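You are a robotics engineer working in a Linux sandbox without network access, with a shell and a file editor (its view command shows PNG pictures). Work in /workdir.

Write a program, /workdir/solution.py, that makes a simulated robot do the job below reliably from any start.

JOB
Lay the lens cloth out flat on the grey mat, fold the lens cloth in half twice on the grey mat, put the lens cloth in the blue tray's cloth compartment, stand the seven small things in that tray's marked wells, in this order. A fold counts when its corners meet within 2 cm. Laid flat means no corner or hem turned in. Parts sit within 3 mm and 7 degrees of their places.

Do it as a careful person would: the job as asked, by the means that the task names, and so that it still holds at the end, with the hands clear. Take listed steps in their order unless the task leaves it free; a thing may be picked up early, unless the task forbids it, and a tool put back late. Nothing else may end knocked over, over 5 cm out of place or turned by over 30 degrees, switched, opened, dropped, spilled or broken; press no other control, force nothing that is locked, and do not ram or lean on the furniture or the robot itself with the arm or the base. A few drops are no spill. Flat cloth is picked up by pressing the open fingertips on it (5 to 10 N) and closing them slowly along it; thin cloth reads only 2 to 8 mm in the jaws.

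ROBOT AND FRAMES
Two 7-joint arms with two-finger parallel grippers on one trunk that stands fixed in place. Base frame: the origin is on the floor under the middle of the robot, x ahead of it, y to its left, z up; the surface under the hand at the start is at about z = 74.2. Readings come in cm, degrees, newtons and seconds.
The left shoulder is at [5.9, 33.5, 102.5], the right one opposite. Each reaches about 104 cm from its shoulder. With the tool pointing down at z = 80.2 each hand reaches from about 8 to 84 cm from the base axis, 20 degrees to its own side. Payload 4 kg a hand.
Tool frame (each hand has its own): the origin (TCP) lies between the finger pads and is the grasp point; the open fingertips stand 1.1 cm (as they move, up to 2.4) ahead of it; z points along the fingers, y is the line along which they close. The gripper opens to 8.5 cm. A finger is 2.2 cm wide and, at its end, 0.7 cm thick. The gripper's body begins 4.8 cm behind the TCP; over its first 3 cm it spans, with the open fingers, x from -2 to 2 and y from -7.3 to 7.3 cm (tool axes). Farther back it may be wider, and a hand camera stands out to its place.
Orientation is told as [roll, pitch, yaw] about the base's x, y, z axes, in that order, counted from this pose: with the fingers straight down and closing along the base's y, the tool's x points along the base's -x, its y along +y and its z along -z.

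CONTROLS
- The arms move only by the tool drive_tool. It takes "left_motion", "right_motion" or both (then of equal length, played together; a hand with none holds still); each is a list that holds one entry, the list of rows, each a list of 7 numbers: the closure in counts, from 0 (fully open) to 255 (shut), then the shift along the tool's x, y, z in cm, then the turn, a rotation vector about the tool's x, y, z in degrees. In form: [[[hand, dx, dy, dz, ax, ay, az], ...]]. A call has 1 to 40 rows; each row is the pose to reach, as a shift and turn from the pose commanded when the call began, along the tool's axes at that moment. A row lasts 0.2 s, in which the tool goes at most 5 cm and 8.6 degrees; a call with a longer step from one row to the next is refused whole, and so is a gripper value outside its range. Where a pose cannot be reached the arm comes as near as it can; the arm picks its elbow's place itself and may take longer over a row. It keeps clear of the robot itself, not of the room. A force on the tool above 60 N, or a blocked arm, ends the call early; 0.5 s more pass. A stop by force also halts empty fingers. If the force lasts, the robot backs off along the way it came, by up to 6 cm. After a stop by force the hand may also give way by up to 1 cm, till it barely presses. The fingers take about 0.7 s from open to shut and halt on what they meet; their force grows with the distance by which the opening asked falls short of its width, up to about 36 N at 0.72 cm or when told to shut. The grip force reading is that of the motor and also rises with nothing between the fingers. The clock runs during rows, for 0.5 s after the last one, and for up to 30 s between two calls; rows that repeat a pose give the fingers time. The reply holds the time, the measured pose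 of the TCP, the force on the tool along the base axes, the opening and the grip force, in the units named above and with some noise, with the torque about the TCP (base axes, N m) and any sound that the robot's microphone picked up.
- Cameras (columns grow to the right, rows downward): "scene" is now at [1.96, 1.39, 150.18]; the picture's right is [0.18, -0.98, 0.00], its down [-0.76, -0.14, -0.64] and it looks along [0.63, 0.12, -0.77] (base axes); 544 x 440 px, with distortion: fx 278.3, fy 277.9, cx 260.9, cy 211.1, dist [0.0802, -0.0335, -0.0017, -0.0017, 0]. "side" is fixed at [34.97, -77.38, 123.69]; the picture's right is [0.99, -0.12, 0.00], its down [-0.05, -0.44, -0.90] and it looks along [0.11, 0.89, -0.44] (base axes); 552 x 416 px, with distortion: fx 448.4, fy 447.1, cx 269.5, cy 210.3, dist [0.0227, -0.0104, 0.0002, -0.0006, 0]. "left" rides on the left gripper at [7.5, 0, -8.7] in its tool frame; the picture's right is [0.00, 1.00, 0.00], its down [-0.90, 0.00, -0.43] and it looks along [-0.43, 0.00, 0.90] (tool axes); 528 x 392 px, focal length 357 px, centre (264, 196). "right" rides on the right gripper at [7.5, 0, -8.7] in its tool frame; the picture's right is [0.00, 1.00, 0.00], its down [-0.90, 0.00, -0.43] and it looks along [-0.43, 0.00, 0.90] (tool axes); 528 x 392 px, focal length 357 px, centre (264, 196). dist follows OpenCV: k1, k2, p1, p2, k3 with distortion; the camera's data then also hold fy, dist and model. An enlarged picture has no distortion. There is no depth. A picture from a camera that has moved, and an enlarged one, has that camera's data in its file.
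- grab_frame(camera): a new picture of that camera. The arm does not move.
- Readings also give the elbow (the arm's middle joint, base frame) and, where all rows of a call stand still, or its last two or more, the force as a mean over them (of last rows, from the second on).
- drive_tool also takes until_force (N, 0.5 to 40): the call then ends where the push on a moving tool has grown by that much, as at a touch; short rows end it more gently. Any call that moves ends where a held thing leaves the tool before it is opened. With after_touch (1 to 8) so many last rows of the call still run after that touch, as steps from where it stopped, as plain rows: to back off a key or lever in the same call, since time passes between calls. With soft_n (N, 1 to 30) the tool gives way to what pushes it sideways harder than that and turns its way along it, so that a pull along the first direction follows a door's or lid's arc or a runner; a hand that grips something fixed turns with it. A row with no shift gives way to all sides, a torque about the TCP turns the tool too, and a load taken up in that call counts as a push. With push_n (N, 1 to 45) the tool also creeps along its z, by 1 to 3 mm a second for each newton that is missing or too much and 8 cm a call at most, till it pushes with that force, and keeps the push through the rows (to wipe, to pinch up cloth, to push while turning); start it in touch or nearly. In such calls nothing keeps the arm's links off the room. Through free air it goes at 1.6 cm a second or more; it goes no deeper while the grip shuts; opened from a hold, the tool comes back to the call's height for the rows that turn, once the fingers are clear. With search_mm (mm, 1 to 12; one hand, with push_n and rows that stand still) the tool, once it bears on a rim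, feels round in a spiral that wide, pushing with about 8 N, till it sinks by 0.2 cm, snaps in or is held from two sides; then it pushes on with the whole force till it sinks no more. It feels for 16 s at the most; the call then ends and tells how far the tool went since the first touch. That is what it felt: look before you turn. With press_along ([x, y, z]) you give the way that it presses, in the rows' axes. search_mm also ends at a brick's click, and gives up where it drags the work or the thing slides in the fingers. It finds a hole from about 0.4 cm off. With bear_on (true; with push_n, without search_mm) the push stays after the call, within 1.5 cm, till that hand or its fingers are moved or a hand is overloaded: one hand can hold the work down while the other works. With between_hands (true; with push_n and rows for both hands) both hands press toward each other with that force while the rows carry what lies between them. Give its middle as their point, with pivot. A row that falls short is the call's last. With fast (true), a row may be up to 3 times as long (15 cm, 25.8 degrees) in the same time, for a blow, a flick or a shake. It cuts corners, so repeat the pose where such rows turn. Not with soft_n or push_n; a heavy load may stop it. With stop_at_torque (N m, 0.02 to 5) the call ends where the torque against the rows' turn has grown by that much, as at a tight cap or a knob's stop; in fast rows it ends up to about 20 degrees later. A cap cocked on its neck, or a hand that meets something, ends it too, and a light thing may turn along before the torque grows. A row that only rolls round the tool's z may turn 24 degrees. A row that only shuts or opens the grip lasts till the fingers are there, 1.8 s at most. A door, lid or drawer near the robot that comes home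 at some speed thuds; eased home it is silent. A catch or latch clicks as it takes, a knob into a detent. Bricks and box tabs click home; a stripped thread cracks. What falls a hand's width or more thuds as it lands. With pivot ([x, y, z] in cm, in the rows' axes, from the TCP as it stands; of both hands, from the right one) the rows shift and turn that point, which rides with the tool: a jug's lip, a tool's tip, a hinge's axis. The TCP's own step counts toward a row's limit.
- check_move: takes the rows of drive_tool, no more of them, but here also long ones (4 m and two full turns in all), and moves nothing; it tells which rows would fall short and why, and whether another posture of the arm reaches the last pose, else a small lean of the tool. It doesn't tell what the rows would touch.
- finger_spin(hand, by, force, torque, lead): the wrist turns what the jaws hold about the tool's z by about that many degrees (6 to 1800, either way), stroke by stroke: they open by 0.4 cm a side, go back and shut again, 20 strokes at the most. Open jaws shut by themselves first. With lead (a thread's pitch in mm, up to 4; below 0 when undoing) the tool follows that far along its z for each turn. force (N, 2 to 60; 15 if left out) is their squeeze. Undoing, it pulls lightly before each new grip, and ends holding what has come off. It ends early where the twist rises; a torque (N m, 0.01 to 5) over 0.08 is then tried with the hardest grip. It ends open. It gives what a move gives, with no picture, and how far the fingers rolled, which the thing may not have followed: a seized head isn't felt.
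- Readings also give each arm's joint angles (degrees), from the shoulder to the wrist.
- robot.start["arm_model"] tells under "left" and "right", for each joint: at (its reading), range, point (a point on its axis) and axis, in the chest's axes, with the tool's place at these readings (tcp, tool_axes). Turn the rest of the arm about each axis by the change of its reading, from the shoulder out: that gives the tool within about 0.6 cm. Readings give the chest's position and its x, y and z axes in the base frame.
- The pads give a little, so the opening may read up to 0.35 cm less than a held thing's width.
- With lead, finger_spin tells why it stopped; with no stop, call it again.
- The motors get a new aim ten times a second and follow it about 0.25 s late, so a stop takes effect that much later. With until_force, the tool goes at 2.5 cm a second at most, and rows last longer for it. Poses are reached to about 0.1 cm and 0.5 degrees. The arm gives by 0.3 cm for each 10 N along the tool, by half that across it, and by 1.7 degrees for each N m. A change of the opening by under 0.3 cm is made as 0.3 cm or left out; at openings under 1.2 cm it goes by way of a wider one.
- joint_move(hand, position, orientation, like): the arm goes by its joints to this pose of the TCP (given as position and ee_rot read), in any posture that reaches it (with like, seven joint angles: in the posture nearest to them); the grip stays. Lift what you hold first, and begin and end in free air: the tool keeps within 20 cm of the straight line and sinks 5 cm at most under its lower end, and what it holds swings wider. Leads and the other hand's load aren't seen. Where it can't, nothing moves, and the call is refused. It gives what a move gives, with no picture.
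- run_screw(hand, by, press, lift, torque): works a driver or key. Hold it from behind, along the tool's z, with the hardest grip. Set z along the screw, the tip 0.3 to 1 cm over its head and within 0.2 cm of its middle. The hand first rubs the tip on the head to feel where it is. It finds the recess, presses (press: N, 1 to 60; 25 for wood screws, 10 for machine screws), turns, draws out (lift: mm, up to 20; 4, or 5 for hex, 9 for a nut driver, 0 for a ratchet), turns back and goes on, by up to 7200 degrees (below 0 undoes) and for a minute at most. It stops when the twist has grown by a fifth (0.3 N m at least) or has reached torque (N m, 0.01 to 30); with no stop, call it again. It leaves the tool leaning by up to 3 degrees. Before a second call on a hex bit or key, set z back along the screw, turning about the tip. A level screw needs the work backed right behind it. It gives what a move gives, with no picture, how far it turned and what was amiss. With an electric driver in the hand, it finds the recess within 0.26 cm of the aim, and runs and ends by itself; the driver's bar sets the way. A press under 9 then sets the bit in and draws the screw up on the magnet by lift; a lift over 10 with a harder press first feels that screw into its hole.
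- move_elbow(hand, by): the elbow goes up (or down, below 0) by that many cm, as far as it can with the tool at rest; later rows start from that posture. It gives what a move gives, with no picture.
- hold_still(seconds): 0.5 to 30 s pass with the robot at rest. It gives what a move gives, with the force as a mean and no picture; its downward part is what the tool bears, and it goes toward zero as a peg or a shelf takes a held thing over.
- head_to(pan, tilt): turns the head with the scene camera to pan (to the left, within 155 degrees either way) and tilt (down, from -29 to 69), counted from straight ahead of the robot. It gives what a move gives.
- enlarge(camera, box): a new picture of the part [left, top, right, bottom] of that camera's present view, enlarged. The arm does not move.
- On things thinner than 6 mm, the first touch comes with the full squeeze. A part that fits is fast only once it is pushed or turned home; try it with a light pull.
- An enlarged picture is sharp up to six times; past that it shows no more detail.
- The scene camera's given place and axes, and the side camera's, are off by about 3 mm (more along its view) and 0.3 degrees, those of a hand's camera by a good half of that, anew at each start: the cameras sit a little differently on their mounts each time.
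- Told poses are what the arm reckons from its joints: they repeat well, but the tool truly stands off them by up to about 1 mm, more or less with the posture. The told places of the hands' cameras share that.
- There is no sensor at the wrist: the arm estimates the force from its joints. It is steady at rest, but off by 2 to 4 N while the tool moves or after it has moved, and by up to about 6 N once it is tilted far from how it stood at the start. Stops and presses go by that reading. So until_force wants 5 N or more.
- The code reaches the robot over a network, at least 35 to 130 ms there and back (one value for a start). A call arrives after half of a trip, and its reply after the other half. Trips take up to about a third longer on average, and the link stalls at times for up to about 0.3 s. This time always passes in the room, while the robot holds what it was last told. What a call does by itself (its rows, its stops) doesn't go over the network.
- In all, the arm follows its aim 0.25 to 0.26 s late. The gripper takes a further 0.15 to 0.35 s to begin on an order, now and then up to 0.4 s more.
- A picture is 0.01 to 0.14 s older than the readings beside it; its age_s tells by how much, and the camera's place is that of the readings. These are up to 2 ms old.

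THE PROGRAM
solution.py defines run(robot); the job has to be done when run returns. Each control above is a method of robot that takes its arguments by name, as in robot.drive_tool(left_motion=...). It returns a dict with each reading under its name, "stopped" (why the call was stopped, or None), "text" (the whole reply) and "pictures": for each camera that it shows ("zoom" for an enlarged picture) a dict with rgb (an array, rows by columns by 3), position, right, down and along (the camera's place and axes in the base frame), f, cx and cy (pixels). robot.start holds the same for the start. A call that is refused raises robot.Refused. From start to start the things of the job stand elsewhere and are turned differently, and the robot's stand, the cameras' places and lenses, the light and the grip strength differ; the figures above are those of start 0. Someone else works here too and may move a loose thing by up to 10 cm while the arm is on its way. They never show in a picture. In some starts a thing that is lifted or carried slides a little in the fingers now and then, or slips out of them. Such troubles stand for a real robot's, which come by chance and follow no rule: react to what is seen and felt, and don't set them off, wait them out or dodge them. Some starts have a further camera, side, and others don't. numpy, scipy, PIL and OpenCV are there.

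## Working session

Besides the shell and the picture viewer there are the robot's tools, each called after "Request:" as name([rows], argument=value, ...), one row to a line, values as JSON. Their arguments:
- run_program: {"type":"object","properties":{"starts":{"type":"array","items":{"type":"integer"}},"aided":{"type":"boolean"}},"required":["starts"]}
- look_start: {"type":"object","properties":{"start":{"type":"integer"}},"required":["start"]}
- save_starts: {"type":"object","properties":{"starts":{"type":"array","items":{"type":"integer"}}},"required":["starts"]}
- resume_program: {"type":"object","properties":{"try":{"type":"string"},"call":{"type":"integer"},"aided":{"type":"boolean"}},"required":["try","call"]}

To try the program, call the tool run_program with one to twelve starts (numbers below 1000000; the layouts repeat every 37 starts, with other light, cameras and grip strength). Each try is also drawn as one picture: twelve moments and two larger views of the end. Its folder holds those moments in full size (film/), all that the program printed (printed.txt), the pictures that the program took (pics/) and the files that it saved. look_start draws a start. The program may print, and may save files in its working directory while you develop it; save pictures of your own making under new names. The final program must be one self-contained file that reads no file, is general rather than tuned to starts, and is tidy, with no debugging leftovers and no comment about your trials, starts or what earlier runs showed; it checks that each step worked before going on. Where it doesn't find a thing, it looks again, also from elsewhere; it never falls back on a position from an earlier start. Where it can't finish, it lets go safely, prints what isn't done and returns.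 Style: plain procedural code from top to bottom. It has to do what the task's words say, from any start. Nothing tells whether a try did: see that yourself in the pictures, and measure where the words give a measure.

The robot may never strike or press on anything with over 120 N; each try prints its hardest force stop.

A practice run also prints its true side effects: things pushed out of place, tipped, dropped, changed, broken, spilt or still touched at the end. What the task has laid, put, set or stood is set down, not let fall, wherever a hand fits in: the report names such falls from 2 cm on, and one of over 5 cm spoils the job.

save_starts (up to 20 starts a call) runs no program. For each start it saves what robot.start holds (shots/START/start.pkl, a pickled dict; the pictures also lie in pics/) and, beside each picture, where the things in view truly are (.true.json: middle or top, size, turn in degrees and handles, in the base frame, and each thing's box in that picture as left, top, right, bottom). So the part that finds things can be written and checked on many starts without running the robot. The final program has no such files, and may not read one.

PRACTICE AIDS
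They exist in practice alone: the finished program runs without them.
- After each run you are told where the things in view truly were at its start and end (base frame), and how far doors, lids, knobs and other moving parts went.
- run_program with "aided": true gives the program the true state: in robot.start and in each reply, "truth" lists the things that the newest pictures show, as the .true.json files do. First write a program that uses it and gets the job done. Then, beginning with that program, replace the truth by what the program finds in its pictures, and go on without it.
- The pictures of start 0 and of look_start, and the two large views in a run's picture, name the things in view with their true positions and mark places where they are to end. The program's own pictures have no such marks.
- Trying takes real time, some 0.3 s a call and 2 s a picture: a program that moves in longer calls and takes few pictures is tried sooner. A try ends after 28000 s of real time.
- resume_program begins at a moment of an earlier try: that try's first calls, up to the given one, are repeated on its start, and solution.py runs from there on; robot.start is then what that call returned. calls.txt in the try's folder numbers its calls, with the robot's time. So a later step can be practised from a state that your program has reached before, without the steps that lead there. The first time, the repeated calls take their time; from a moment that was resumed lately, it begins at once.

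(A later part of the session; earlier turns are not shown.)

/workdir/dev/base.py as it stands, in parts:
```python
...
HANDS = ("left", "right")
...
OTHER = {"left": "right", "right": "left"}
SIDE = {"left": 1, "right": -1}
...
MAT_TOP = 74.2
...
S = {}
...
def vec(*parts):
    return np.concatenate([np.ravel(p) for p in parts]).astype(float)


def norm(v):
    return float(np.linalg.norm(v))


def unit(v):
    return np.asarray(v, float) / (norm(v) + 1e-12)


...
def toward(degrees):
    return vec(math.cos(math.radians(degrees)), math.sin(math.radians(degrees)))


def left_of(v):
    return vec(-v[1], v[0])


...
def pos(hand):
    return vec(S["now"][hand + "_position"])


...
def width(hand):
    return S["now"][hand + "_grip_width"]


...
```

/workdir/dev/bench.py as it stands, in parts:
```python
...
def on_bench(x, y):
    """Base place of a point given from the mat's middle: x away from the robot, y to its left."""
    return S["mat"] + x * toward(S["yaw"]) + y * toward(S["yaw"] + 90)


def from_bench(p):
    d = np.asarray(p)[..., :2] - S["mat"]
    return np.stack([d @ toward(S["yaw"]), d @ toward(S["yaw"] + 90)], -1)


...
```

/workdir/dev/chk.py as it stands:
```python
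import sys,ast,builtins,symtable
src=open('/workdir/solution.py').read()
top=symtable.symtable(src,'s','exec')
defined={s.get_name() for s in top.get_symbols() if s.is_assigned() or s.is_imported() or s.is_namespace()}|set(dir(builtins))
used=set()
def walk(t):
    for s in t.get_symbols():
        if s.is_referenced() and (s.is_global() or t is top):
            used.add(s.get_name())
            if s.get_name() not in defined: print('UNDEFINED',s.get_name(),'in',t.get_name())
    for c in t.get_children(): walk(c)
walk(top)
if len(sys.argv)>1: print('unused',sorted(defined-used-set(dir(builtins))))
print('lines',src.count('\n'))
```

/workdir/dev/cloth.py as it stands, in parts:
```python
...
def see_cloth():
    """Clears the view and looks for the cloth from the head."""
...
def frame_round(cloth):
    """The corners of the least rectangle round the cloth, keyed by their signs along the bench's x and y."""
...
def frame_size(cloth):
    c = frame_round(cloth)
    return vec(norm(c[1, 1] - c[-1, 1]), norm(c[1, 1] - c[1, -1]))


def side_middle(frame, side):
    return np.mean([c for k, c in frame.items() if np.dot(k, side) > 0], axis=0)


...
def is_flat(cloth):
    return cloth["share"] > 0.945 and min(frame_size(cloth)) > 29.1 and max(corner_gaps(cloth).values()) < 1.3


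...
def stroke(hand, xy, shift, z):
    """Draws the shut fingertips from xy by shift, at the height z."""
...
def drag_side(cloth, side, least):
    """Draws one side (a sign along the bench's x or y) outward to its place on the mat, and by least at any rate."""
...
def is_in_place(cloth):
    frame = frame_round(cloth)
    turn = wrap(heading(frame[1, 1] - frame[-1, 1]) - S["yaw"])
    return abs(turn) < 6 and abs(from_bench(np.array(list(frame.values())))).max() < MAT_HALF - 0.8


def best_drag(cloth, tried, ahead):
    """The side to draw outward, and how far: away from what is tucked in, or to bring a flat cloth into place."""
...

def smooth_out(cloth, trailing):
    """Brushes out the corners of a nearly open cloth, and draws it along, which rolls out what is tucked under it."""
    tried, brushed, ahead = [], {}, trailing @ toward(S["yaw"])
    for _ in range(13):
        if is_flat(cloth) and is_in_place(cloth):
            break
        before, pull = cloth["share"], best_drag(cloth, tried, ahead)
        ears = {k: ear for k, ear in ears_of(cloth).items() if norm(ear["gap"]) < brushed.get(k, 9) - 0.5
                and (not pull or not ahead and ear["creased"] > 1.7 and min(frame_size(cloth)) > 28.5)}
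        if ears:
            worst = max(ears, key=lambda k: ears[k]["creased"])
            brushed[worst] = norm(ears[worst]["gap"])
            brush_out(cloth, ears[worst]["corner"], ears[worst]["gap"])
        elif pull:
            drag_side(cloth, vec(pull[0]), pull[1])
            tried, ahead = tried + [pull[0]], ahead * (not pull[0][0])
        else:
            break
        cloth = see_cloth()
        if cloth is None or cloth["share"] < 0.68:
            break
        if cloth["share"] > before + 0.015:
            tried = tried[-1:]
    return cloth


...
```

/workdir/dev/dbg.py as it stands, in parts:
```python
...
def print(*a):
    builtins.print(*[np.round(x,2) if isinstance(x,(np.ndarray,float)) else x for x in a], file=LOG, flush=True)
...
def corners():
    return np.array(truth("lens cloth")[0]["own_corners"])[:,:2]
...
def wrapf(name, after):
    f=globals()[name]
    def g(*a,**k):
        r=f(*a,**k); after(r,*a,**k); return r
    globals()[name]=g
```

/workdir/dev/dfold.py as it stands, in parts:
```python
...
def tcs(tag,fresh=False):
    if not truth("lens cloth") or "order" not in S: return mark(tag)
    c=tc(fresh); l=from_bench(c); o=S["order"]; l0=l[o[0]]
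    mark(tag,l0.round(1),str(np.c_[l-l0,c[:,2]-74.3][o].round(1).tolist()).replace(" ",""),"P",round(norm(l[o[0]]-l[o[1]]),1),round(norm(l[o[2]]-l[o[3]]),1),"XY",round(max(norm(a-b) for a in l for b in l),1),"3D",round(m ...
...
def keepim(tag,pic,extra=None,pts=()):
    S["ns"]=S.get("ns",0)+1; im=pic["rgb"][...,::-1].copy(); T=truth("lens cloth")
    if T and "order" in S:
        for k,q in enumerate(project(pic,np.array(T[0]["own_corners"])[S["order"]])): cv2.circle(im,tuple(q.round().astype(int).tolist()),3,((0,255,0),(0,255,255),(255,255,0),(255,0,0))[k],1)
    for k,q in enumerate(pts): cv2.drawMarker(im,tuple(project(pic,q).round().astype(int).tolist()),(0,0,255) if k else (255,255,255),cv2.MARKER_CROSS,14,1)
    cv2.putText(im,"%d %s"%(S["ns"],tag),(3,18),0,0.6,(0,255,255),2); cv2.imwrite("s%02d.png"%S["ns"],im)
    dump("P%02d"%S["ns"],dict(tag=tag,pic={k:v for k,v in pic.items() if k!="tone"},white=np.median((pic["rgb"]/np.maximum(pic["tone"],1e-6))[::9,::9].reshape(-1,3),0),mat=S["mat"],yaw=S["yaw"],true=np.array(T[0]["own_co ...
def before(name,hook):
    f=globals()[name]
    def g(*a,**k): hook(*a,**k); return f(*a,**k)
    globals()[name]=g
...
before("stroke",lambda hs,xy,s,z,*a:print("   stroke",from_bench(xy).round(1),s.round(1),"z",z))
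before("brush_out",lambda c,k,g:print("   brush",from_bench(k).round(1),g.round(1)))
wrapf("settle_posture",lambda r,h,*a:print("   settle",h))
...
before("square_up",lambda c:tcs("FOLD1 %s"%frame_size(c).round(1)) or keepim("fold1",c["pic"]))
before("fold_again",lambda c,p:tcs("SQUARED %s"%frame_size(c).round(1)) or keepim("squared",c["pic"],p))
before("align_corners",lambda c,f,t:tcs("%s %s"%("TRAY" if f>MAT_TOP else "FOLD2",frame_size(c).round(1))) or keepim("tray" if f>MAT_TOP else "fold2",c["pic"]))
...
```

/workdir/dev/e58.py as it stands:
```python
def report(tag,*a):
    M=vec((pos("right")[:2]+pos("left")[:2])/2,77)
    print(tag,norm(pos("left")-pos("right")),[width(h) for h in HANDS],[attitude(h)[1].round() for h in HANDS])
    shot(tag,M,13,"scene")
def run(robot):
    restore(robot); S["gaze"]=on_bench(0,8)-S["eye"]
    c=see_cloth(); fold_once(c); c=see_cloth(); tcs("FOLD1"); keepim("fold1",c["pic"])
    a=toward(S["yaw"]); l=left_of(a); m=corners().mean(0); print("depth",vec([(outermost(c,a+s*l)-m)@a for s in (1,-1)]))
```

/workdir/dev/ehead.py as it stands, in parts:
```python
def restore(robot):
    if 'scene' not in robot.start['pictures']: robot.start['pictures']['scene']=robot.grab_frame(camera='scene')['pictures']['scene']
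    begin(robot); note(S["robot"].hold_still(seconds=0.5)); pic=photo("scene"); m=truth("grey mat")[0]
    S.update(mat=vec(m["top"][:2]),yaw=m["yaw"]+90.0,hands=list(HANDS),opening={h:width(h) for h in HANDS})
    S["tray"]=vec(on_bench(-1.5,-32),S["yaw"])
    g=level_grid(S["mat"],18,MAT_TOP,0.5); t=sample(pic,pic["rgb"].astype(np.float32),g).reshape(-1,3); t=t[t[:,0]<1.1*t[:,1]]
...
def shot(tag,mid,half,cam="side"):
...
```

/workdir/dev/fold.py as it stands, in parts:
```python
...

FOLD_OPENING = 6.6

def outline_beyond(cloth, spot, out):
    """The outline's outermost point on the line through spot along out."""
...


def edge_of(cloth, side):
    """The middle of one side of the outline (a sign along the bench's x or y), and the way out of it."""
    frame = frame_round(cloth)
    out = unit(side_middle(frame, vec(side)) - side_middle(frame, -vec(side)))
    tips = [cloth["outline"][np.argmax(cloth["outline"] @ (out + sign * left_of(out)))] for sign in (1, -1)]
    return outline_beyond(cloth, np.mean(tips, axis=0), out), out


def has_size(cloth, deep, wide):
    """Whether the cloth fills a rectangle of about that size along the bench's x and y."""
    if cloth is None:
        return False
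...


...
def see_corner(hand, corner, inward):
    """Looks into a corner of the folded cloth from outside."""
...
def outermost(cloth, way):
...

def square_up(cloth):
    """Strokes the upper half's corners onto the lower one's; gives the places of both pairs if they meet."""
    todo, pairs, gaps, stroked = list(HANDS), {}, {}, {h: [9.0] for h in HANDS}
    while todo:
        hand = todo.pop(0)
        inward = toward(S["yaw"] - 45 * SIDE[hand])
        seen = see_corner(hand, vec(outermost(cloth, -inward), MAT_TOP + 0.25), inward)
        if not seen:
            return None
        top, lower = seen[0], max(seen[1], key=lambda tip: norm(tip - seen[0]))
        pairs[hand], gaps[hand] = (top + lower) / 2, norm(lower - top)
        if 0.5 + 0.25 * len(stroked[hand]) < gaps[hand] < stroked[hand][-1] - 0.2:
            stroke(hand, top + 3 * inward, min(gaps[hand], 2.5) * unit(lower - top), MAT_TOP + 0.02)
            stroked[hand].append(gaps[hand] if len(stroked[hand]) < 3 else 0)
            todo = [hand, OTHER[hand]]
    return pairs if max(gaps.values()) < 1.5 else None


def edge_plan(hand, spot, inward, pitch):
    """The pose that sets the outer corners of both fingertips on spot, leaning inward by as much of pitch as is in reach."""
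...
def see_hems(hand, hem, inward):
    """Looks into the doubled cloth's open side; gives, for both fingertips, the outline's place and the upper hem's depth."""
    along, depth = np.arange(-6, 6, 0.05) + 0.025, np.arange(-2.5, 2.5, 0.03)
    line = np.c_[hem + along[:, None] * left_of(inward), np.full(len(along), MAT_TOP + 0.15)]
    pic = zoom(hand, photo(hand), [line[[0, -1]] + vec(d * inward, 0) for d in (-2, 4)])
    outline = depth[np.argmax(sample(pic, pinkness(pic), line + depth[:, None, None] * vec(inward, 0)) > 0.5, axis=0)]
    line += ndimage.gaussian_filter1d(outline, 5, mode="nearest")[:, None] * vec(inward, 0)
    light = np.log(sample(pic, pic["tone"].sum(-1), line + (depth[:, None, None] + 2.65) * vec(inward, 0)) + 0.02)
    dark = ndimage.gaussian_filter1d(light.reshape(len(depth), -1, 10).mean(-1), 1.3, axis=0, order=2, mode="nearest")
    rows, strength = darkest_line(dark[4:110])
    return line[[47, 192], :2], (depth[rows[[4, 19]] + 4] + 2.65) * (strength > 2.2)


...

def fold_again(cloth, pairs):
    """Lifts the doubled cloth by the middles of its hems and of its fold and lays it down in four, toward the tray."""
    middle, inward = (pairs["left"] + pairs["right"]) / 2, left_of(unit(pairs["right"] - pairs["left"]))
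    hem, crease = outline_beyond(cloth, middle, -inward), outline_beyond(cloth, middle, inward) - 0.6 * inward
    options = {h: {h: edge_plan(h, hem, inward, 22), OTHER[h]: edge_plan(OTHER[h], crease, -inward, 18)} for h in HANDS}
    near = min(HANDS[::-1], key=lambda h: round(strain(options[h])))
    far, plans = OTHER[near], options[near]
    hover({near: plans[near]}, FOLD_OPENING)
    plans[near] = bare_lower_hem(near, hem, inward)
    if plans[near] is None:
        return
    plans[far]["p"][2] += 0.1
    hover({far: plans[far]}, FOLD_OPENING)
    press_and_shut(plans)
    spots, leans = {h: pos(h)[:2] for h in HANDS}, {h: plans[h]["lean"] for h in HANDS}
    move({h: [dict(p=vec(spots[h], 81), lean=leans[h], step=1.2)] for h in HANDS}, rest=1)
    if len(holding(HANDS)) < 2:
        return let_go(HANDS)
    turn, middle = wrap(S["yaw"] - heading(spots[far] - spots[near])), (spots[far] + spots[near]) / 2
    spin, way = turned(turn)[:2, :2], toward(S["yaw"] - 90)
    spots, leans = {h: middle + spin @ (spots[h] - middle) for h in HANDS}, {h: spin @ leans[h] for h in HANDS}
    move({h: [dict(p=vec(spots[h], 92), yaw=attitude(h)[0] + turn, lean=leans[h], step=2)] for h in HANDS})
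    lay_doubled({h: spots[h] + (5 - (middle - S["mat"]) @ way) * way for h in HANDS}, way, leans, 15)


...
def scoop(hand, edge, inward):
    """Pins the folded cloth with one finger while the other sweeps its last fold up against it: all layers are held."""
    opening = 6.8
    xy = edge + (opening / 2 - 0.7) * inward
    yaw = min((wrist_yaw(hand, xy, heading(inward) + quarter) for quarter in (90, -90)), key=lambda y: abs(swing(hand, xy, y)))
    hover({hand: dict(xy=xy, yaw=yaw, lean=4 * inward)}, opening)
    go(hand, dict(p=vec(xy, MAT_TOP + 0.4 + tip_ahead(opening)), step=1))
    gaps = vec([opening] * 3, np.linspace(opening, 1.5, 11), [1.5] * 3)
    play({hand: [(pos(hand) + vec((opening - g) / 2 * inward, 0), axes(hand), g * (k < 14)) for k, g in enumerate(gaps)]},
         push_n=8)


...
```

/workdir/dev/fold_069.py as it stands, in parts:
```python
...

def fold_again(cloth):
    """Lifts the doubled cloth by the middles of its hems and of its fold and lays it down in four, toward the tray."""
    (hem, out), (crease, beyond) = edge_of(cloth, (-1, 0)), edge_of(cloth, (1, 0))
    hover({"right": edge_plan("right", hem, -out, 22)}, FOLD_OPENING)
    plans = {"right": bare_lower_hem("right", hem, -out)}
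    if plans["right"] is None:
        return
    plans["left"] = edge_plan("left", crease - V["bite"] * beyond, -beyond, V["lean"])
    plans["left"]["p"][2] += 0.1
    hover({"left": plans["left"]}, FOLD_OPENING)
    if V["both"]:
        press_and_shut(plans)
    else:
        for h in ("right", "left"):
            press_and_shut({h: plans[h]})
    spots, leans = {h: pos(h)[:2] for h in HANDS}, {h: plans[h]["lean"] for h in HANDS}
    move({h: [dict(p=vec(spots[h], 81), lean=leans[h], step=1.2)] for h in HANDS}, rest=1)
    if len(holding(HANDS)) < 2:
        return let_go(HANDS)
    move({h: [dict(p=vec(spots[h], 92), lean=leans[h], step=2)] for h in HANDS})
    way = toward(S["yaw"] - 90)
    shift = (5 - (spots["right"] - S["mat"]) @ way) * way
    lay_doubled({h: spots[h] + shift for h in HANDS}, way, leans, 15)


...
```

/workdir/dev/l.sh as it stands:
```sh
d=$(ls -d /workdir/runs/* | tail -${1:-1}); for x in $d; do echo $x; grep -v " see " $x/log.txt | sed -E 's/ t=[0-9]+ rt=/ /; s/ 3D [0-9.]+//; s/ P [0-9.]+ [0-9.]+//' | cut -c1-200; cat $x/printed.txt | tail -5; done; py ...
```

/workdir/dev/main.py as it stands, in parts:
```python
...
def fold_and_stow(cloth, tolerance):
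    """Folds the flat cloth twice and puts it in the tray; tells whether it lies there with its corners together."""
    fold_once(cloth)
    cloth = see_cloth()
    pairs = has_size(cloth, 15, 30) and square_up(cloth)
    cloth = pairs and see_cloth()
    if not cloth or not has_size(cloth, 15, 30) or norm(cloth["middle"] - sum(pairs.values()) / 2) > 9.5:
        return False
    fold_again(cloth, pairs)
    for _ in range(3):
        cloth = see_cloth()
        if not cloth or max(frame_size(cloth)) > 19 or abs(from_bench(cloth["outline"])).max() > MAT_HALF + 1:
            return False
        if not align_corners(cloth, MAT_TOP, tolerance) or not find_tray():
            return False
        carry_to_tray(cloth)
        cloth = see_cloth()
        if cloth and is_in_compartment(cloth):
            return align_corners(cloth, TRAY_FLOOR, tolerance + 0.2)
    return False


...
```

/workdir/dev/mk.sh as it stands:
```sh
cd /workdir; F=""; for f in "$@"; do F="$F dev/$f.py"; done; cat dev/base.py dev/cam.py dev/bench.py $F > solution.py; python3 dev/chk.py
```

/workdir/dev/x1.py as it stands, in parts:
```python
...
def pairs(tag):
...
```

```bash
cd /workdir; sh dev/l.sh 1 400
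```

```text
/workdir/runs/084_start385
#5 6 FLAT [ 16.  -17.3] [[0.0,0.0,0.5],[-29.2,-0.6,0.0],[0.4,28.5,0.2],[-28.4,29.1,0.0]] XY 41.5 top 75.7
   pinch left [ 2.4 10.8] -91 [-0. -0.] cost 0 w 0.28 err 0.11
   pinch right [  1.8 -15.6] -271 [0. 0.] cost 0 w 0.24 err 0.01
laid 26.89 [0.28, 0.24] [array([-25.,   0.]), array([-25.,  -0.])]
#15 115 laid w [0.28, 0.24] [-12.5 -16.2] [[0.0,0.0,0.0],[-0.3,-0.5,0.0],[-0.1,29.1,0.6],[-0.6,28.8,0.6]] XY 29.6 top 79.5
open 26.88 [2.96, 3.04] [array([-25.,   0.]), array([-25.,  -0.])]
#17 127 open w [2.96, 3.04] [-12.5 -16.1] [[0.0,0.0,0.0],[-0.1,-0.6,0.0],[0.0,29.0,0.6],[-0.4,28.8,0.7]] XY 29.6 top 78.3
#21 143 FOLD1 [-12.5 -16.1] [[0.0,0.0,0.0],[-0.1,-0.6,0.0],[0.0,29.0,0.6],[-0.4,28.8,0.7]] XY 29.6 top 76.6
depth [13.48 15.08]
```

View /tmp/a.png

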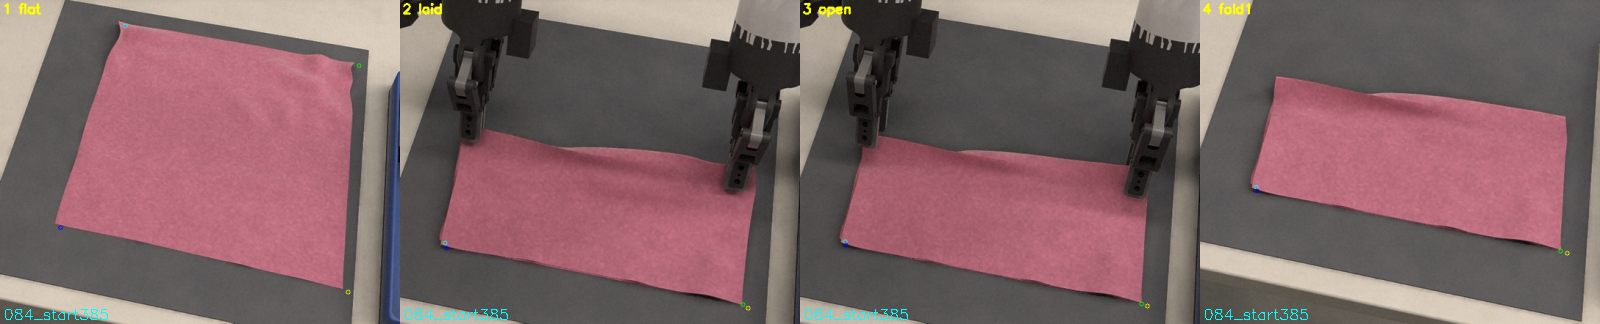

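```bash
cd /workdir; sed -i 's/^def run(robot):/FOLD_OPENING=4.9\ndef run(robot):/' dev/e58.py; sh dev/mk.sh see things cloth fold main dbg dcloth dfold ehead e58; grep -n "FOLD_OPENING\|PINCH_OPENING *=" dev/fold_041.py dev/fold_060.py dev/fold_old.py | head
```

```text
lines 1886
```

Request:
resume_program(try="071_start385", call=74, aided=true)

```text
start 385: the program ran to its end; ended at 200 s after 22 calls; force stops 0; side effects: none; picture: runs/085_start385/film.png
truly, at the start (base frame, cm): lens cloth middle [63.9, 35.3, 76.1], its own corners [[61.2, 45.4, 74.1], [63.4, 36.3, 74.1], [67.4, 22.4, 74.3], [60.7, 32.5, 75.5]], 19% lying open; grey mat top [51.5, 4.5, 74.2], turned -90.0 degrees; blue tray's cloth compartment top [44.8, -27.5, 74.4], turned -90.0 degrees; air blower middle [39.4, 35.0, 79.2], turned -58.0 degrees; lens fluid bottle middle [40.0, 50.5, 78.6], turned 107.0 degrees; swab tube middle [49.1, 53.1, 78.5], turned -72.0 degrees; pen torch middle [46.1, 35.2, 78.1], turned -96.0 degrees; lens brush middle [45.5, 29.1, 78.4], turned -76.0 degrees; cover glass box middle [43.0, 41.5, 76.5], turned 19.0 degrees; cover glass box middle [52.4, 58.3, 76.5], turned 8.0 degrees; lens care tray middle [50.0, -27.5, 75.7], turned -90.0 degrees
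truly, at the end (base frame, cm): lens cloth middle [44.2, 2.8, 74.3], its own corners [[37.1, -12.1, 74.3], [37.4, -11.5, 74.3], [37.6, 17.3, 75.0], [37.3, 17.2, 75.0]], 49% lying open; grey mat top [51.5, 4.5, 74.2], turned -90.0 degrees; blue tray's cloth compartment top [44.8, -27.5, 74.4], turned -90.0 degrees; air blower middle [39.4, 35.0, 79.2], turned -58.0 degrees; lens fluid bottle middle [40.0, 50.5, 78.6], turned 107.0 degrees; swab tube middle [49.1, 53.1, 78.5], turned -72.0 degrees; pen torch middle [46.1, 35.2, 78.1], turned -96.0 degrees; lens brush middle [45.5, 29.1, 78.4], turned -76.0 degrees; cover glass box middle [43.0, 41.5, 76.5], turned 19.0 degrees; cover glass box middle [52.4, 58.3, 76.5], turned 8.0 degrees; lens care tray middle [50.0, -27.5, 75.7], turned -90.0 degrees
```

```bash
cd /workdir; sh dev/l.sh 1 400
```

```text
/workdir/runs/085_start385
#5 6 FLAT [ 16.  -17.3] [[0.0,0.0,0.5],[-29.2,-0.6,0.0],[0.4,28.5,0.2],[-28.4,29.1,0.0]] XY 41.5 top 75.7
   pinch left [ 2.4 10.8] -91 [-0. -0.] cost 0 w 0.2 err 0.08
   pinch right [  1.8 -15.6] -271 [0. 0.] cost 0 w 0.2 err 0.05
laid 26.83 [0.2, 0.2] [array([-25.,  -0.]), array([-25.,  -0.])]
#15 90 laid w [0.2, 0.2] [-14.1 -16. ] [[0.0,0.0,0.0],[-0.3,-0.6,0.0],[0.2,28.8,0.6],[-0.3,28.7,0.7]] XY 29.4 top 78.4
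open 26.81 [3.0, 3.0] [array([-25.,  -0.]), array([-25.,  -0.])]
#17 99 open w [3.0, 3.0] [-14.1 -16. ] [[0.0,0.0,0.0],[-0.3,-0.6,0.0],[0.2,28.8,0.7],[-0.1,28.7,0.7]] XY 29.4 top 75.1
#21 107 FOLD1 [-14.1 -16. ] [[0.0,0.0,0.0],[-0.3,-0.6,0.0],[0.2,28.8,0.7],[-0.1,28.7,0.7]] XY 29.4 top 75.1
depth [15.05 14.65]
```

View /tmp/a.png

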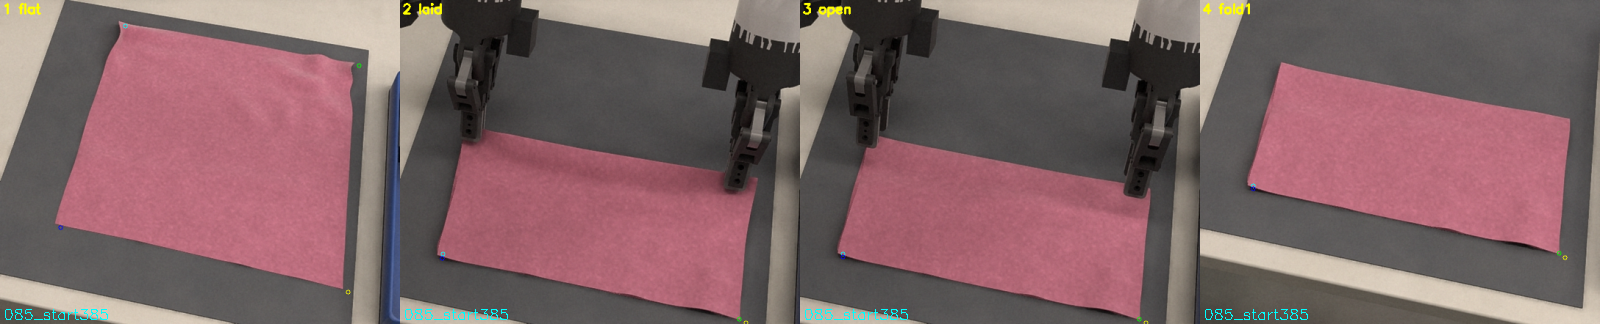

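```bash
cd /workdir; python3 - <<'EOF'
s=open('dev/fold.py').read()
s=s.replace("FOLD_OPENING = 6.6","FOLD_OPENING = 4.9")
s=s.replace("line[[47, 192], :2], (depth[rows[[4, 19]] + 4] + 2.65)","line[[64, 175], :2], (depth[rows[[6, 17]] + 4] + 2.65)")
s=s.replace("(5 - (middle - S[\"mat\"]) @ way)","(6 - (middle - S[\"mat\"]) @ way)")
open('dev/fold.py','w').write(s)
d=open('dev/dfold.py').read()
d=d.replace('before("brush_out"','wrapf("see_hems",lambda r,*a:print("   hems",r[1]))\nwrapf("press_and_shut",lambda r,p:print("   shut",{h:(width(h),q["pitch"],from_bench(q["p"]).round(1).tolist()) for h,q in p.items()}))\n#before("brush_out"')
open('dev/dfold.py','w').write(d)
EOF
cat > dev/e59.py <<'EOF'
def report(tag,*a):
    if tag=="goal": return print("      goal",from_bench(a[0]).round(1),"SPREAD",a[1])
    M=vec((pos("right")[:2]+pos("left")[:2])/2,77)
    if norm(pos("left")-pos("right"))<22: shot(tag,M,11,"scene")
def run(robot):
    restore(robot); S["gaze"]=on_bench(0,8)-S["eye"]
    fold_and_stow(see_cloth(),1.5)
EOF
sh dev/mk.sh see things cloth fold main dbg dcloth dfold ehead e59
```

```text
lines 1886
```

Request:
resume_program(try="071_start385", call=74, aided=true)

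```text
start 385: the program ran to its end; ended at 284 s after 69 calls; force stops 0; side effects: none; picture: runs/086_start385/film.png
truly, at the start (base frame, cm): lens cloth middle [63.9, 35.3, 76.1], its own corners [[61.2, 45.4, 74.1], [63.4, 36.3, 74.1], [67.4, 22.4, 74.3], [60.7, 32.5, 75.5]], 19% lying open; grey mat top [51.5, 4.5, 74.2], turned -90.0 degrees; blue tray's cloth compartment top [44.8, -27.5, 74.4], turned -90.0 degrees; air blower middle [39.4, 35.0, 79.2], turned -58.0 degrees; lens fluid bottle middle [40.0, 50.5, 78.6], turned 107.0 degrees; swab tube middle [49.1, 53.1, 78.5], turned -72.0 degrees; pen torch middle [46.1, 35.2, 78.1], turned -96.0 degrees; lens brush middle [45.5, 29.1, 78.4], turned -76.0 degrees; cover glass box middle [43.0, 41.5, 76.5], turned 19.0 degrees; cover glass box middle [52.4, 58.3, 76.5], turned 8.0 degrees; lens care tray middle [50.0, -27.5, 75.7], turned -90.0 degrees
truly, at the end (base frame, cm): lens cloth middle [44.3, 4.5, 74.6], its own corners [[35.8, 8.6, 74.3], [36.3, 10.2, 74.6], [39.1, 13.3, 74.7], [38.3, 12.2, 74.7]], 29% lying open; grey mat top [51.5, 4.5, 74.2], turned -90.0 degrees; blue tray's cloth compartment top [44.8, -27.5, 74.4], turned -90.0 degrees; air blower middle [39.4, 35.0, 79.2], turned -58.0 degrees; lens fluid bottle middle [40.0, 50.5, 78.6], turned 107.0 degrees; swab tube middle [49.1, 53.1, 78.5], turned -72.0 degrees; pen torch middle [46.1, 35.2, 78.1], turned -96.0 degrees; lens brush middle [45.5, 29.1, 78.4], turned -76.0 degrees; cover glass box middle [43.0, 41.5, 76.5], turned 19.0 degrees; cover glass box middle [52.4, 58.3, 76.5], turned 8.0 degrees
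```

```bash
cd /workdir; sh dev/l.sh 1 400
```

```text
/workdir/runs/086_start385
#5 6 FLAT [ 16.  -17.3] [[0.0,0.0,0.5],[-29.2,-0.6,0.0],[0.4,28.5,0.2],[-28.4,29.1,0.0]] XY 41.5 top 75.7
   pinch left [ 2.4 10.8] -91 [-0. -0.] cost 0 w 0.2 err 0.09
   pinch right [  1.8 -15.6] -271 [0. 0.] cost 0 w 0.2 err 0.04
#19 110 FOLD1 [15. 30.] [-14.  -16.1] [[0.0,0.0,0.0],[-0.2,-0.5,0.0],[0.1,28.8,0.7],[-0.3,28.7,0.8]] XY 29.3 top 75.1
#23 117   corner l top [-14.1  12.1] tips [[-0.1, 0.1]] [-14.  -16.1] [[0.0,0.0,0.0],[-0.2,-0.5,0.0],[0.1,28.8,0.7],[-0.3,28.7,0.8]] XY 29.3 top 75.1
#27 124   corner r top [-14.3 -16.6] tips [[0.0, 0.1]] [-14.  -16.1] [[0.0,0.0,0.0],[-0.2,-0.5,0.0],[0.1,28.8,0.7],[-0.3,28.7,0.8]] XY 29.3 top 75.1
#30 131 SQUARED [15. 30.] [-14.  -16.1] [[0.0,0.0,0.0],[-0.2,-0.5,0.0],[0.1,28.8,0.7],[-0.3,28.7,0.8]] XY 29.3 top 75.1
   hems [0.36 0.84]
   hems [0.87 0.63]
   hems [1.38 1.05]
   shut {'right': (0.28, 22, [-13.6, -2.2]), 'left': (0.32, 18, [-0.4, -2.3])}
#55 284 laid w [0.28, 0.28] [-15.2   5.7] [[0.0,0.0,0.3],[-0.5,-1.7,0.0],[2.8,3.1,0.4],[1.9,1.9,0.4]] XY 5.8 top 78.7
#57 296 open w [2.96, 2.96] [-15.2   5.7] [[0.0,0.0,0.3],[-0.5,-1.6,0.0],[2.8,3.1,0.4],[2.0,2.0,0.4]] XY 5.7 top 77.1
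#61 313 FOLD2 [17.4 16.5] [-15.2   5.7] [[0.0,0.0,0.3],[-0.5,-1.6,0.0],[2.8,3.1,0.4],[2.0,2.0,0.4]] XY 5.7 top 76.6
#68 327   corner r top [-12.9   7.7] tips [[0.8, 1.2], [-0.1, 0.0], [-2.1, -1.8], [-2.7, -3.3]] [-15.2   5.7] [[0.0,0.0,0.3],[-0.5,-1.6,0.0],[2.8,3.1,0.4],[2.0,2.0,0.4]] XY 5.7 top 76.6
      goal [-13.5   6.7] SPREAD 5.7
#68 327 ALIGNED mat False [-15.2   5.7] [[0.0,0.0,0.3],[-0.5,-1.6,0.0],[2.8,3.1,0.4],[2.0,2.0,0.4]] XY 5.7 top 76.6
#68 327 RESULT False [-15.2   5.7] [[0.0,0.0,0.3],[-0.5,-1.6,0.0],[2.8,3.1,0.4],[2.0,2.0,0.4]] XY 5.7 top 76.6
```

View /tmp/a.png

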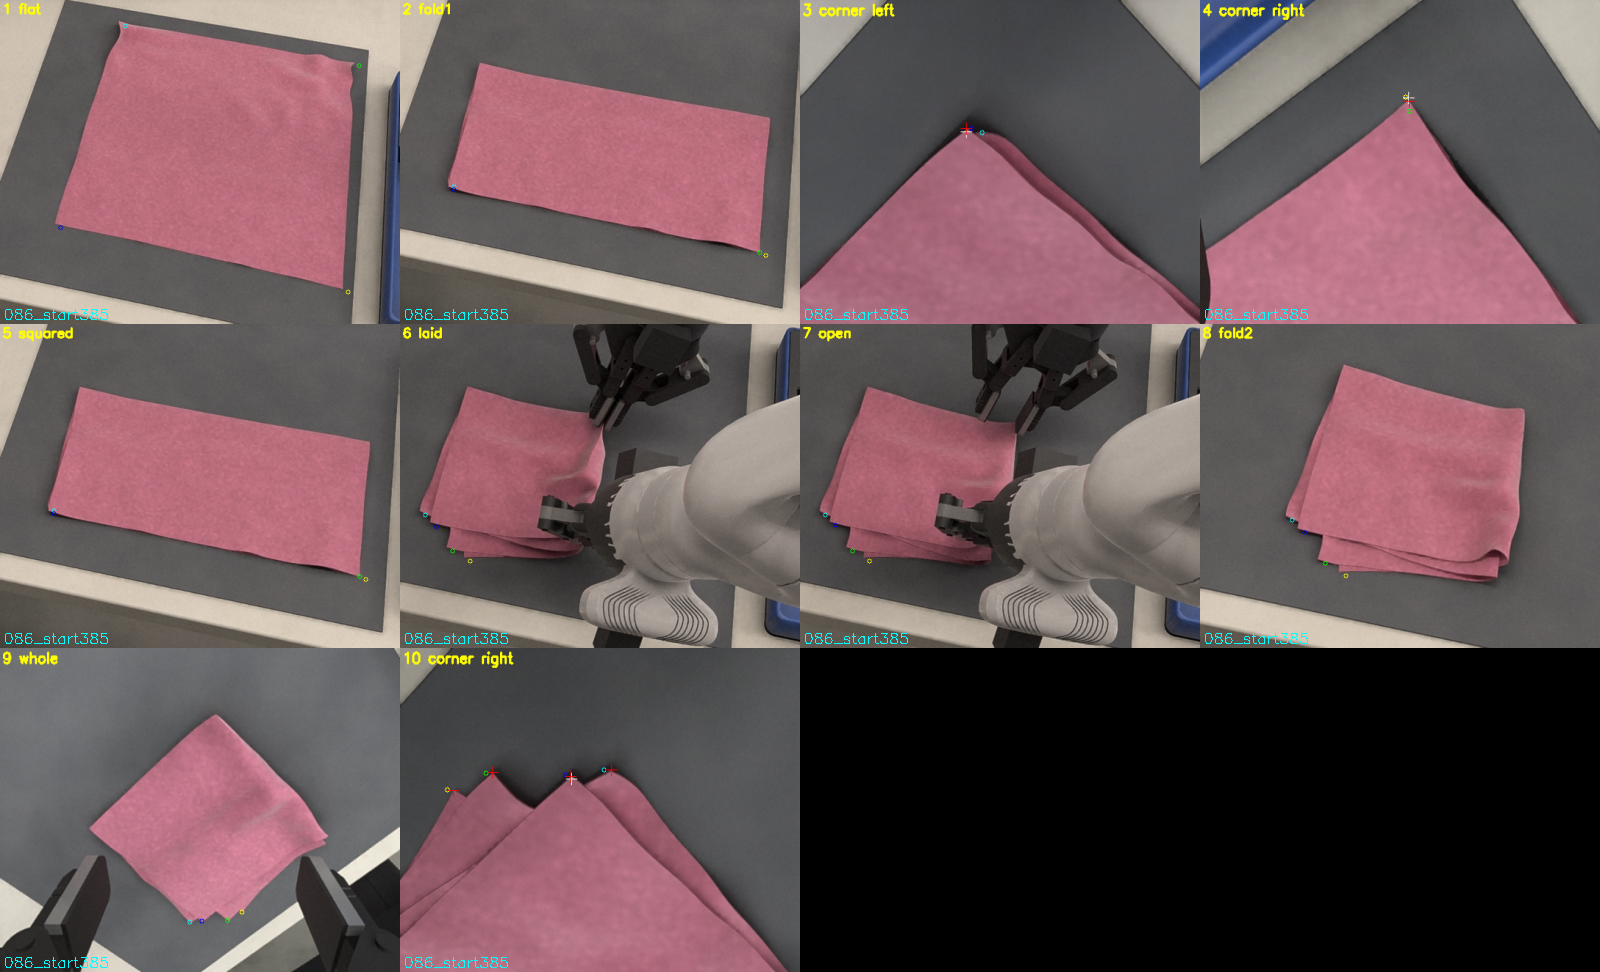

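```bash
cd /workdir; python3 - <<'EOF'
import re
def fn(src,name):
    return re.search(r'^def %s\(.*?(?=^def |^# ---|\Z)'%name,src,re.S|re.M).group(0)
s=open('dev/fold.py').read()
s=s.replace("FOLD_OPENING = 4.9","FOLD_OPENING = 5.6\nSCOOP_OPENING = 6.2")
s=s.replace("line[[64, 175], :2], (depth[rows[[6, 17]] + 4] + 2.65)","line[[57, 182], :2], (depth[rows[[5, 18]] + 4] + 2.65)")
s=s.replace(fn(s,'edge_of'),'''def edge_of(cloth, side):
    """The middle of one side of the outline (a sign along the bench's x or y), and the way out of it."""
    frame = frame_round(cloth)
    out = unit(side_middle(frame, vec(side)) - side_middle(frame, -vec(side)))
    flanks = [outline_beyond(cloth, side_middle(frame, vec(side)) - 4 * out, sign * left_of(out)) for sign in (1, -1)]
    return outline_beyond(cloth, np.mean(flanks, axis=0), out), out


''')
s=s.replace(fn(s,'square_up'),'''def square_up(cloth):
    """Strokes the upper half's corners onto the lower one's; tells whether both pairs meet."""
    todo, gaps, stroked = list(HANDS), {}, {h: [9.0] for h in HANDS}
    while todo:
        hand = todo.pop(0)
        inward = toward(S["yaw"] - 45 * SIDE[hand])
        seen = see_corner(hand, vec(outermost(cloth, -inward), MAT_TOP + 0.25), inward)
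        if not seen:
            return False
        top, lower = seen[0], max(seen[1], key=lambda tip: norm(tip - seen[0]))
        gaps[hand] = norm(lower - top)
        if 0.5 + 0.25 * len(stroked[hand]) < gaps[hand] < stroked[hand][-1] - 0.2:
            stroke(hand, top + 3 * inward, min(gaps[hand], 2.5) * unit(lower - top), MAT_TOP + 0.02)
            stroked[hand].append(gaps[hand] if len(stroked[hand]) < 3 else 0)
            todo = [hand, OTHER[hand]]
    return max(gaps.values()) < 1.5


''')
s=s.replace('def fold_again(cloth, pairs):','def fold_again(cloth):')
s=s.replace('''    middle, inward = (pairs["left"] + pairs["right"]) / 2, left_of(unit(pairs["right"] - pairs["left"]))
    hem, crease = outline_beyond(cloth, middle, -inward), outline_beyond(cloth, middle, inward) - 0.6 * inward
''','''    (hem, _), (crease, inward) = edge_of(cloth, (-1, 0)), edge_of(cloth, (1, 0))
    crease = crease - 0.6 * inward
''')
s=s.replace('''    opening = 6.8
''','''    opening = SCOOP_OPENING
''')
open('dev/fold.py','w').write(s)

m=open('dev/main.py').read()
m=m.replace('''    pairs = has_size(cloth, 15, 30) and square_up(cloth)
    cloth = pairs and see_cloth()
    if not cloth or not has_size(cloth, 15, 30) or norm(cloth["middle"] - sum(pairs.values()) / 2) > 9.5:
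        return False
    fold_again(cloth, pairs)
''','''    cloth = see_cloth() if has_size(cloth, 15, 30) and square_up(cloth) else None
    if not has_size(cloth, 15, 30):
        return False
    fold_again(cloth)
''')
open('dev/main.py','w').write(m)

c=open('dev/cloth.py').read()
c=c.replace(fn(c,'ears_of'),'').replace(fn(c,'brush_out'),'')
c=c.replace(fn(c,'smooth_out'),'''def smooth_out(cloth, trailing):
    """Draws a nearly open cloth along the mat, which rolls out what is tucked under it; stops when that gains nothing."""
    tried, idle, ahead = [], 0, trailing @ toward(S["yaw"])
    for _ in range(9):
        before, pull = cloth["share"], best_drag(cloth, tried, ahead)
        if not pull or (is_in_place(cloth) if is_flat(cloth) else idle >= 2):
            break
        drag_side(cloth, vec(pull[0]), pull[1])
        cloth, ahead = see_cloth(), ahead * (not pull[0][0])
        if cloth is None or cloth["share"] < 0.68:
            break
        tried, idle = ([pull[0]], 0) if cloth["share"] > before + 0.015 else (tried + [pull[0]], idle + 1)
    return cloth


''')
open('dev/cloth.py','w').write(c)
d=open('dev/dfold.py').read()
d=d.replace('lambda c,p:tcs("SQUARED %s"%frame_size(c).round(1)) or keepim("squared",c["pic"],p)','lambda c:tcs("SQUARED %s depth %s"%(frame_size(c).round(1),vec([(outermost(c,toward(S["yaw"]+s*45))-corners().mean(0))@toward(S["yaw"]) for s in (1,-1)]).round(1))) or keepim("squared",c["pic"])')
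open('dev/dfold.py','w').write(d)
EOF
sh dev/mk.sh see things cloth fold main dbg dcloth dfold ehead e59
```

```text
lines 1853
```

Request:
resume_program(try="071_start385", call=74, aided=true)

```text
start 385: the program ran to its end; ended at 348 s after 91 calls; force stops 0; side effects: none; picture: runs/087_start385/film.png
truly, at the start (base frame, cm): lens cloth middle [63.9, 35.3, 76.1], its own corners [[61.2, 45.4, 74.1], [63.4, 36.3, 74.1], [67.4, 22.4, 74.3], [60.7, 32.5, 75.5]], 19% lying open; grey mat top [51.5, 4.5, 74.2], turned -90.0 degrees; blue tray's cloth compartment top [44.8, -27.5, 74.4], turned -90.0 degrees; air blower middle [39.4, 35.0, 79.2], turned -58.0 degrees; lens fluid bottle middle [40.0, 50.5, 78.6], turned 107.0 degrees; swab tube middle [49.1, 53.1, 78.5], turned -72.0 degrees; pen torch middle [46.1, 35.2, 78.1], turned -96.0 degrees; lens brush middle [45.5, 29.1, 78.4], turned -76.0 degrees; cover glass box middle [43.0, 41.5, 76.5], turned 19.0 degrees; cover glass box middle [52.4, 58.3, 76.5], turned 8.0 degrees; lens care tray middle [50.0, -27.5, 75.7], turned -90.0 degrees
truly, at the end (base frame, cm): lens cloth middle [45.4, 4.9, 74.7], its own corners [[37.2, 9.8, 74.4], [40.7, 13.9, 74.3], [39.0, 13.0, 74.9], [42.3, 13.7, 74.5]], 26% lying open; grey mat top [51.5, 4.5, 74.2], turned -90.0 degrees; blue tray's cloth compartment top [44.8, -27.5, 74.4], turned -90.0 degrees; air blower middle [39.4, 35.0, 79.2], turned -58.0 degrees; lens fluid bottle middle [40.0, 50.5, 78.6], turned 107.0 degrees; swab tube middle [49.1, 53.1, 78.5], turned -72.0 degrees; pen torch middle [46.1, 35.2, 78.1], turned -96.0 degrees; lens brush middle [45.5, 29.1, 78.4], turned -76.0 degrees; cover glass box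 middle [43.0, 41.5, 76.5], turned 19.0 degrees; cover glass box middle [52.4, 58.3, 76.5], turned 8.0 degrees
```

```bash
cd /workdir; sh dev/l.sh 1 400
```

```text
/workdir/runs/087_start385
#5 6 FLAT [ 16.  -17.3] [[0.0,0.0,0.5],[-29.2,-0.6,0.0],[0.4,28.5,0.2],[-28.4,29.1,0.0]] XY 41.5 top 75.7
   pinch left [ 2.3 10.8] -90 [-0. -0.] cost 0 w 0.24 err 0.05
   pinch right [  2.1 -15.6] -270 [0. 0.] cost 0 w 0.2 err 0.04
#19 111 FOLD1 [15.8 30. ] [-13.9 -16.7] [[0.0,0.0,0.0],[-0.4,0.7,0.0],[-1.2,28.7,0.9],[1.2,30.1,0.0]] XY 30.1 top 75.6
#23 118   corner l top [-12.8  13.4] tips [[-0.1, -0.2]] [-13.9 -16.7] [[0.0,0.0,0.0],[-0.4,0.7,0.0],[-1.2,28.7,0.9],[1.2,30.1,0.0]] XY 30.1 top 75.6
#27 124   corner r top [-14.1 -16. ] tips [[-0.2, 0.2], [0.2, -0.6]] [-13.9 -16.7] [[0.0,0.0,0.0],[-0.4,0.7,0.0],[-1.2,28.7,0.9],[1.2,30.1,0.0]] XY 30.1 top 75.6
#30 131 SQUARED [15.8 30. ] depth [15.1 14.7] [-13.9 -16.7] [[0.0,0.0,0.0],[-0.4,0.7,0.0],[-1.2,28.7,0.9],[1.2,30.1,0.0]] XY 30.1 top 75.6
   hems [1.26 1.56]
   shut {'right': (0.68, 22, [-13.9, -1.0]), 'left': (0.84, 18, [-0.5, -0.9])}
#45 264 laid w [0.32, 0.2] [-11.4   8.3] [[0.0,0.0,0.3],[-2.6,-2.5,0.0],[-3.8,-3.7,0.7],[-1.3,-1.5,0.0]] XY 5.3 top 79.0
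#47 276 open w [3.04, 3.0] [-11.4   8.3] [[0.0,0.0,0.3],[-2.6,-2.6,0.0],[-3.9,-3.7,0.7],[-1.3,-1.5,0.0]] XY 5.4 top 77.1
#51 296 FOLD2 [16.7 16.1] [-11.4   8.3] [[0.0,0.0,0.3],[-2.6,-2.6,0.0],[-3.8,-3.7,0.7],[-1.3,-1.5,0.0]] XY 5.3 top 76.3
#58 312   corner r top [-12.4   7. ] tips [[1.4, 1.4], [-0.1, -0.1], [-1.4, -1.0]] [-11.4   8.3] [[0.0,0.0,0.3],[-2.6,-2.6,0.0],[-3.8,-3.7,0.7],[-1.3,-1.5,0.0]] XY 5.3 top 76.3
      goal [-12.5   7.1] SPREAD 3.73
   stroke [-10.6   8.1] [-1.7 -1.6] z 74.17
#66 348   corner r top [-14.1   5.6] tips [[1.5, 1.8], [-0.0, -0.0]] [-12.9   7.3] [[0.0,0.0,0.3],[-1.4,-2.0,0.0],[-3.3,-3.8,0.7],[-1.4,-1.9,0.2]] XY 5.0 top 76.2
      goal [-12.5   7.1] SPREAD 2.41
   stroke [-12.4   3.8] [1.8 1.7] z 74.36
#74 385   corner r top [-12.4   7.6] tips [[-0.0, 0.4], [-1.8, -2.0]] [-12.5   7.8] [[0.0,0.0,0.0],[-1.8,-2.5,0.0],[-2.9,-3.1,0.8],[0.1,-0.5,0.1]] XY 4.2 top 76.2
      goal [-12.5   7.1] SPREAD 3.04
   stroke [-13.8   5.1] [2.  1.9] z 74.17
#82 419   corner r top [-10.8   7.4] tips [[-1.1, 1.2], [-2.8, -0.5], [-3.4, -1.9]] [-11.9   8.4] [[0.0,0.0,0.0],[-2.4,-3.1,0.1],[-1.8,-1.7,0.1],[1.6,0.2,0.1]] XY 5.2 top 76.5
      goal [-12.5   7.1] SPREAD 3.88
   stroke [-13.7   5.1] [2.  1.9] z 74.17
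#90 453   corner r top [-11.8  -0.5] tips [[-0.3, 9.0], [-2.3, 5.9]] [-10.8   9.4] [[0.0,0.0,0.0],[-3.5,-4.1,0.1],[-1.7,-0.9,0.6],[1.6,-0.2,0.2]] XY 6.4 top 76.7
      goal [-12.5   7.1] SPREAD 9.04
#90 453 ALIGNED mat False [-10.8   9.4] [[0.0,0.0,0.0],[-3.5,-4.1,0.1],[-1.7,-0.9,0.6],[1.6,-0.2,0.2]] XY 6.4 top 76.7
#90 453 RESULT False [-10.8   9.4] [[0.0,0.0,0.0],[-3.5,-4.1,0.1],[-1.7,-0.9,0.6],[1.6,-0.2,0.2]] XY 6.4 top 76.7
```

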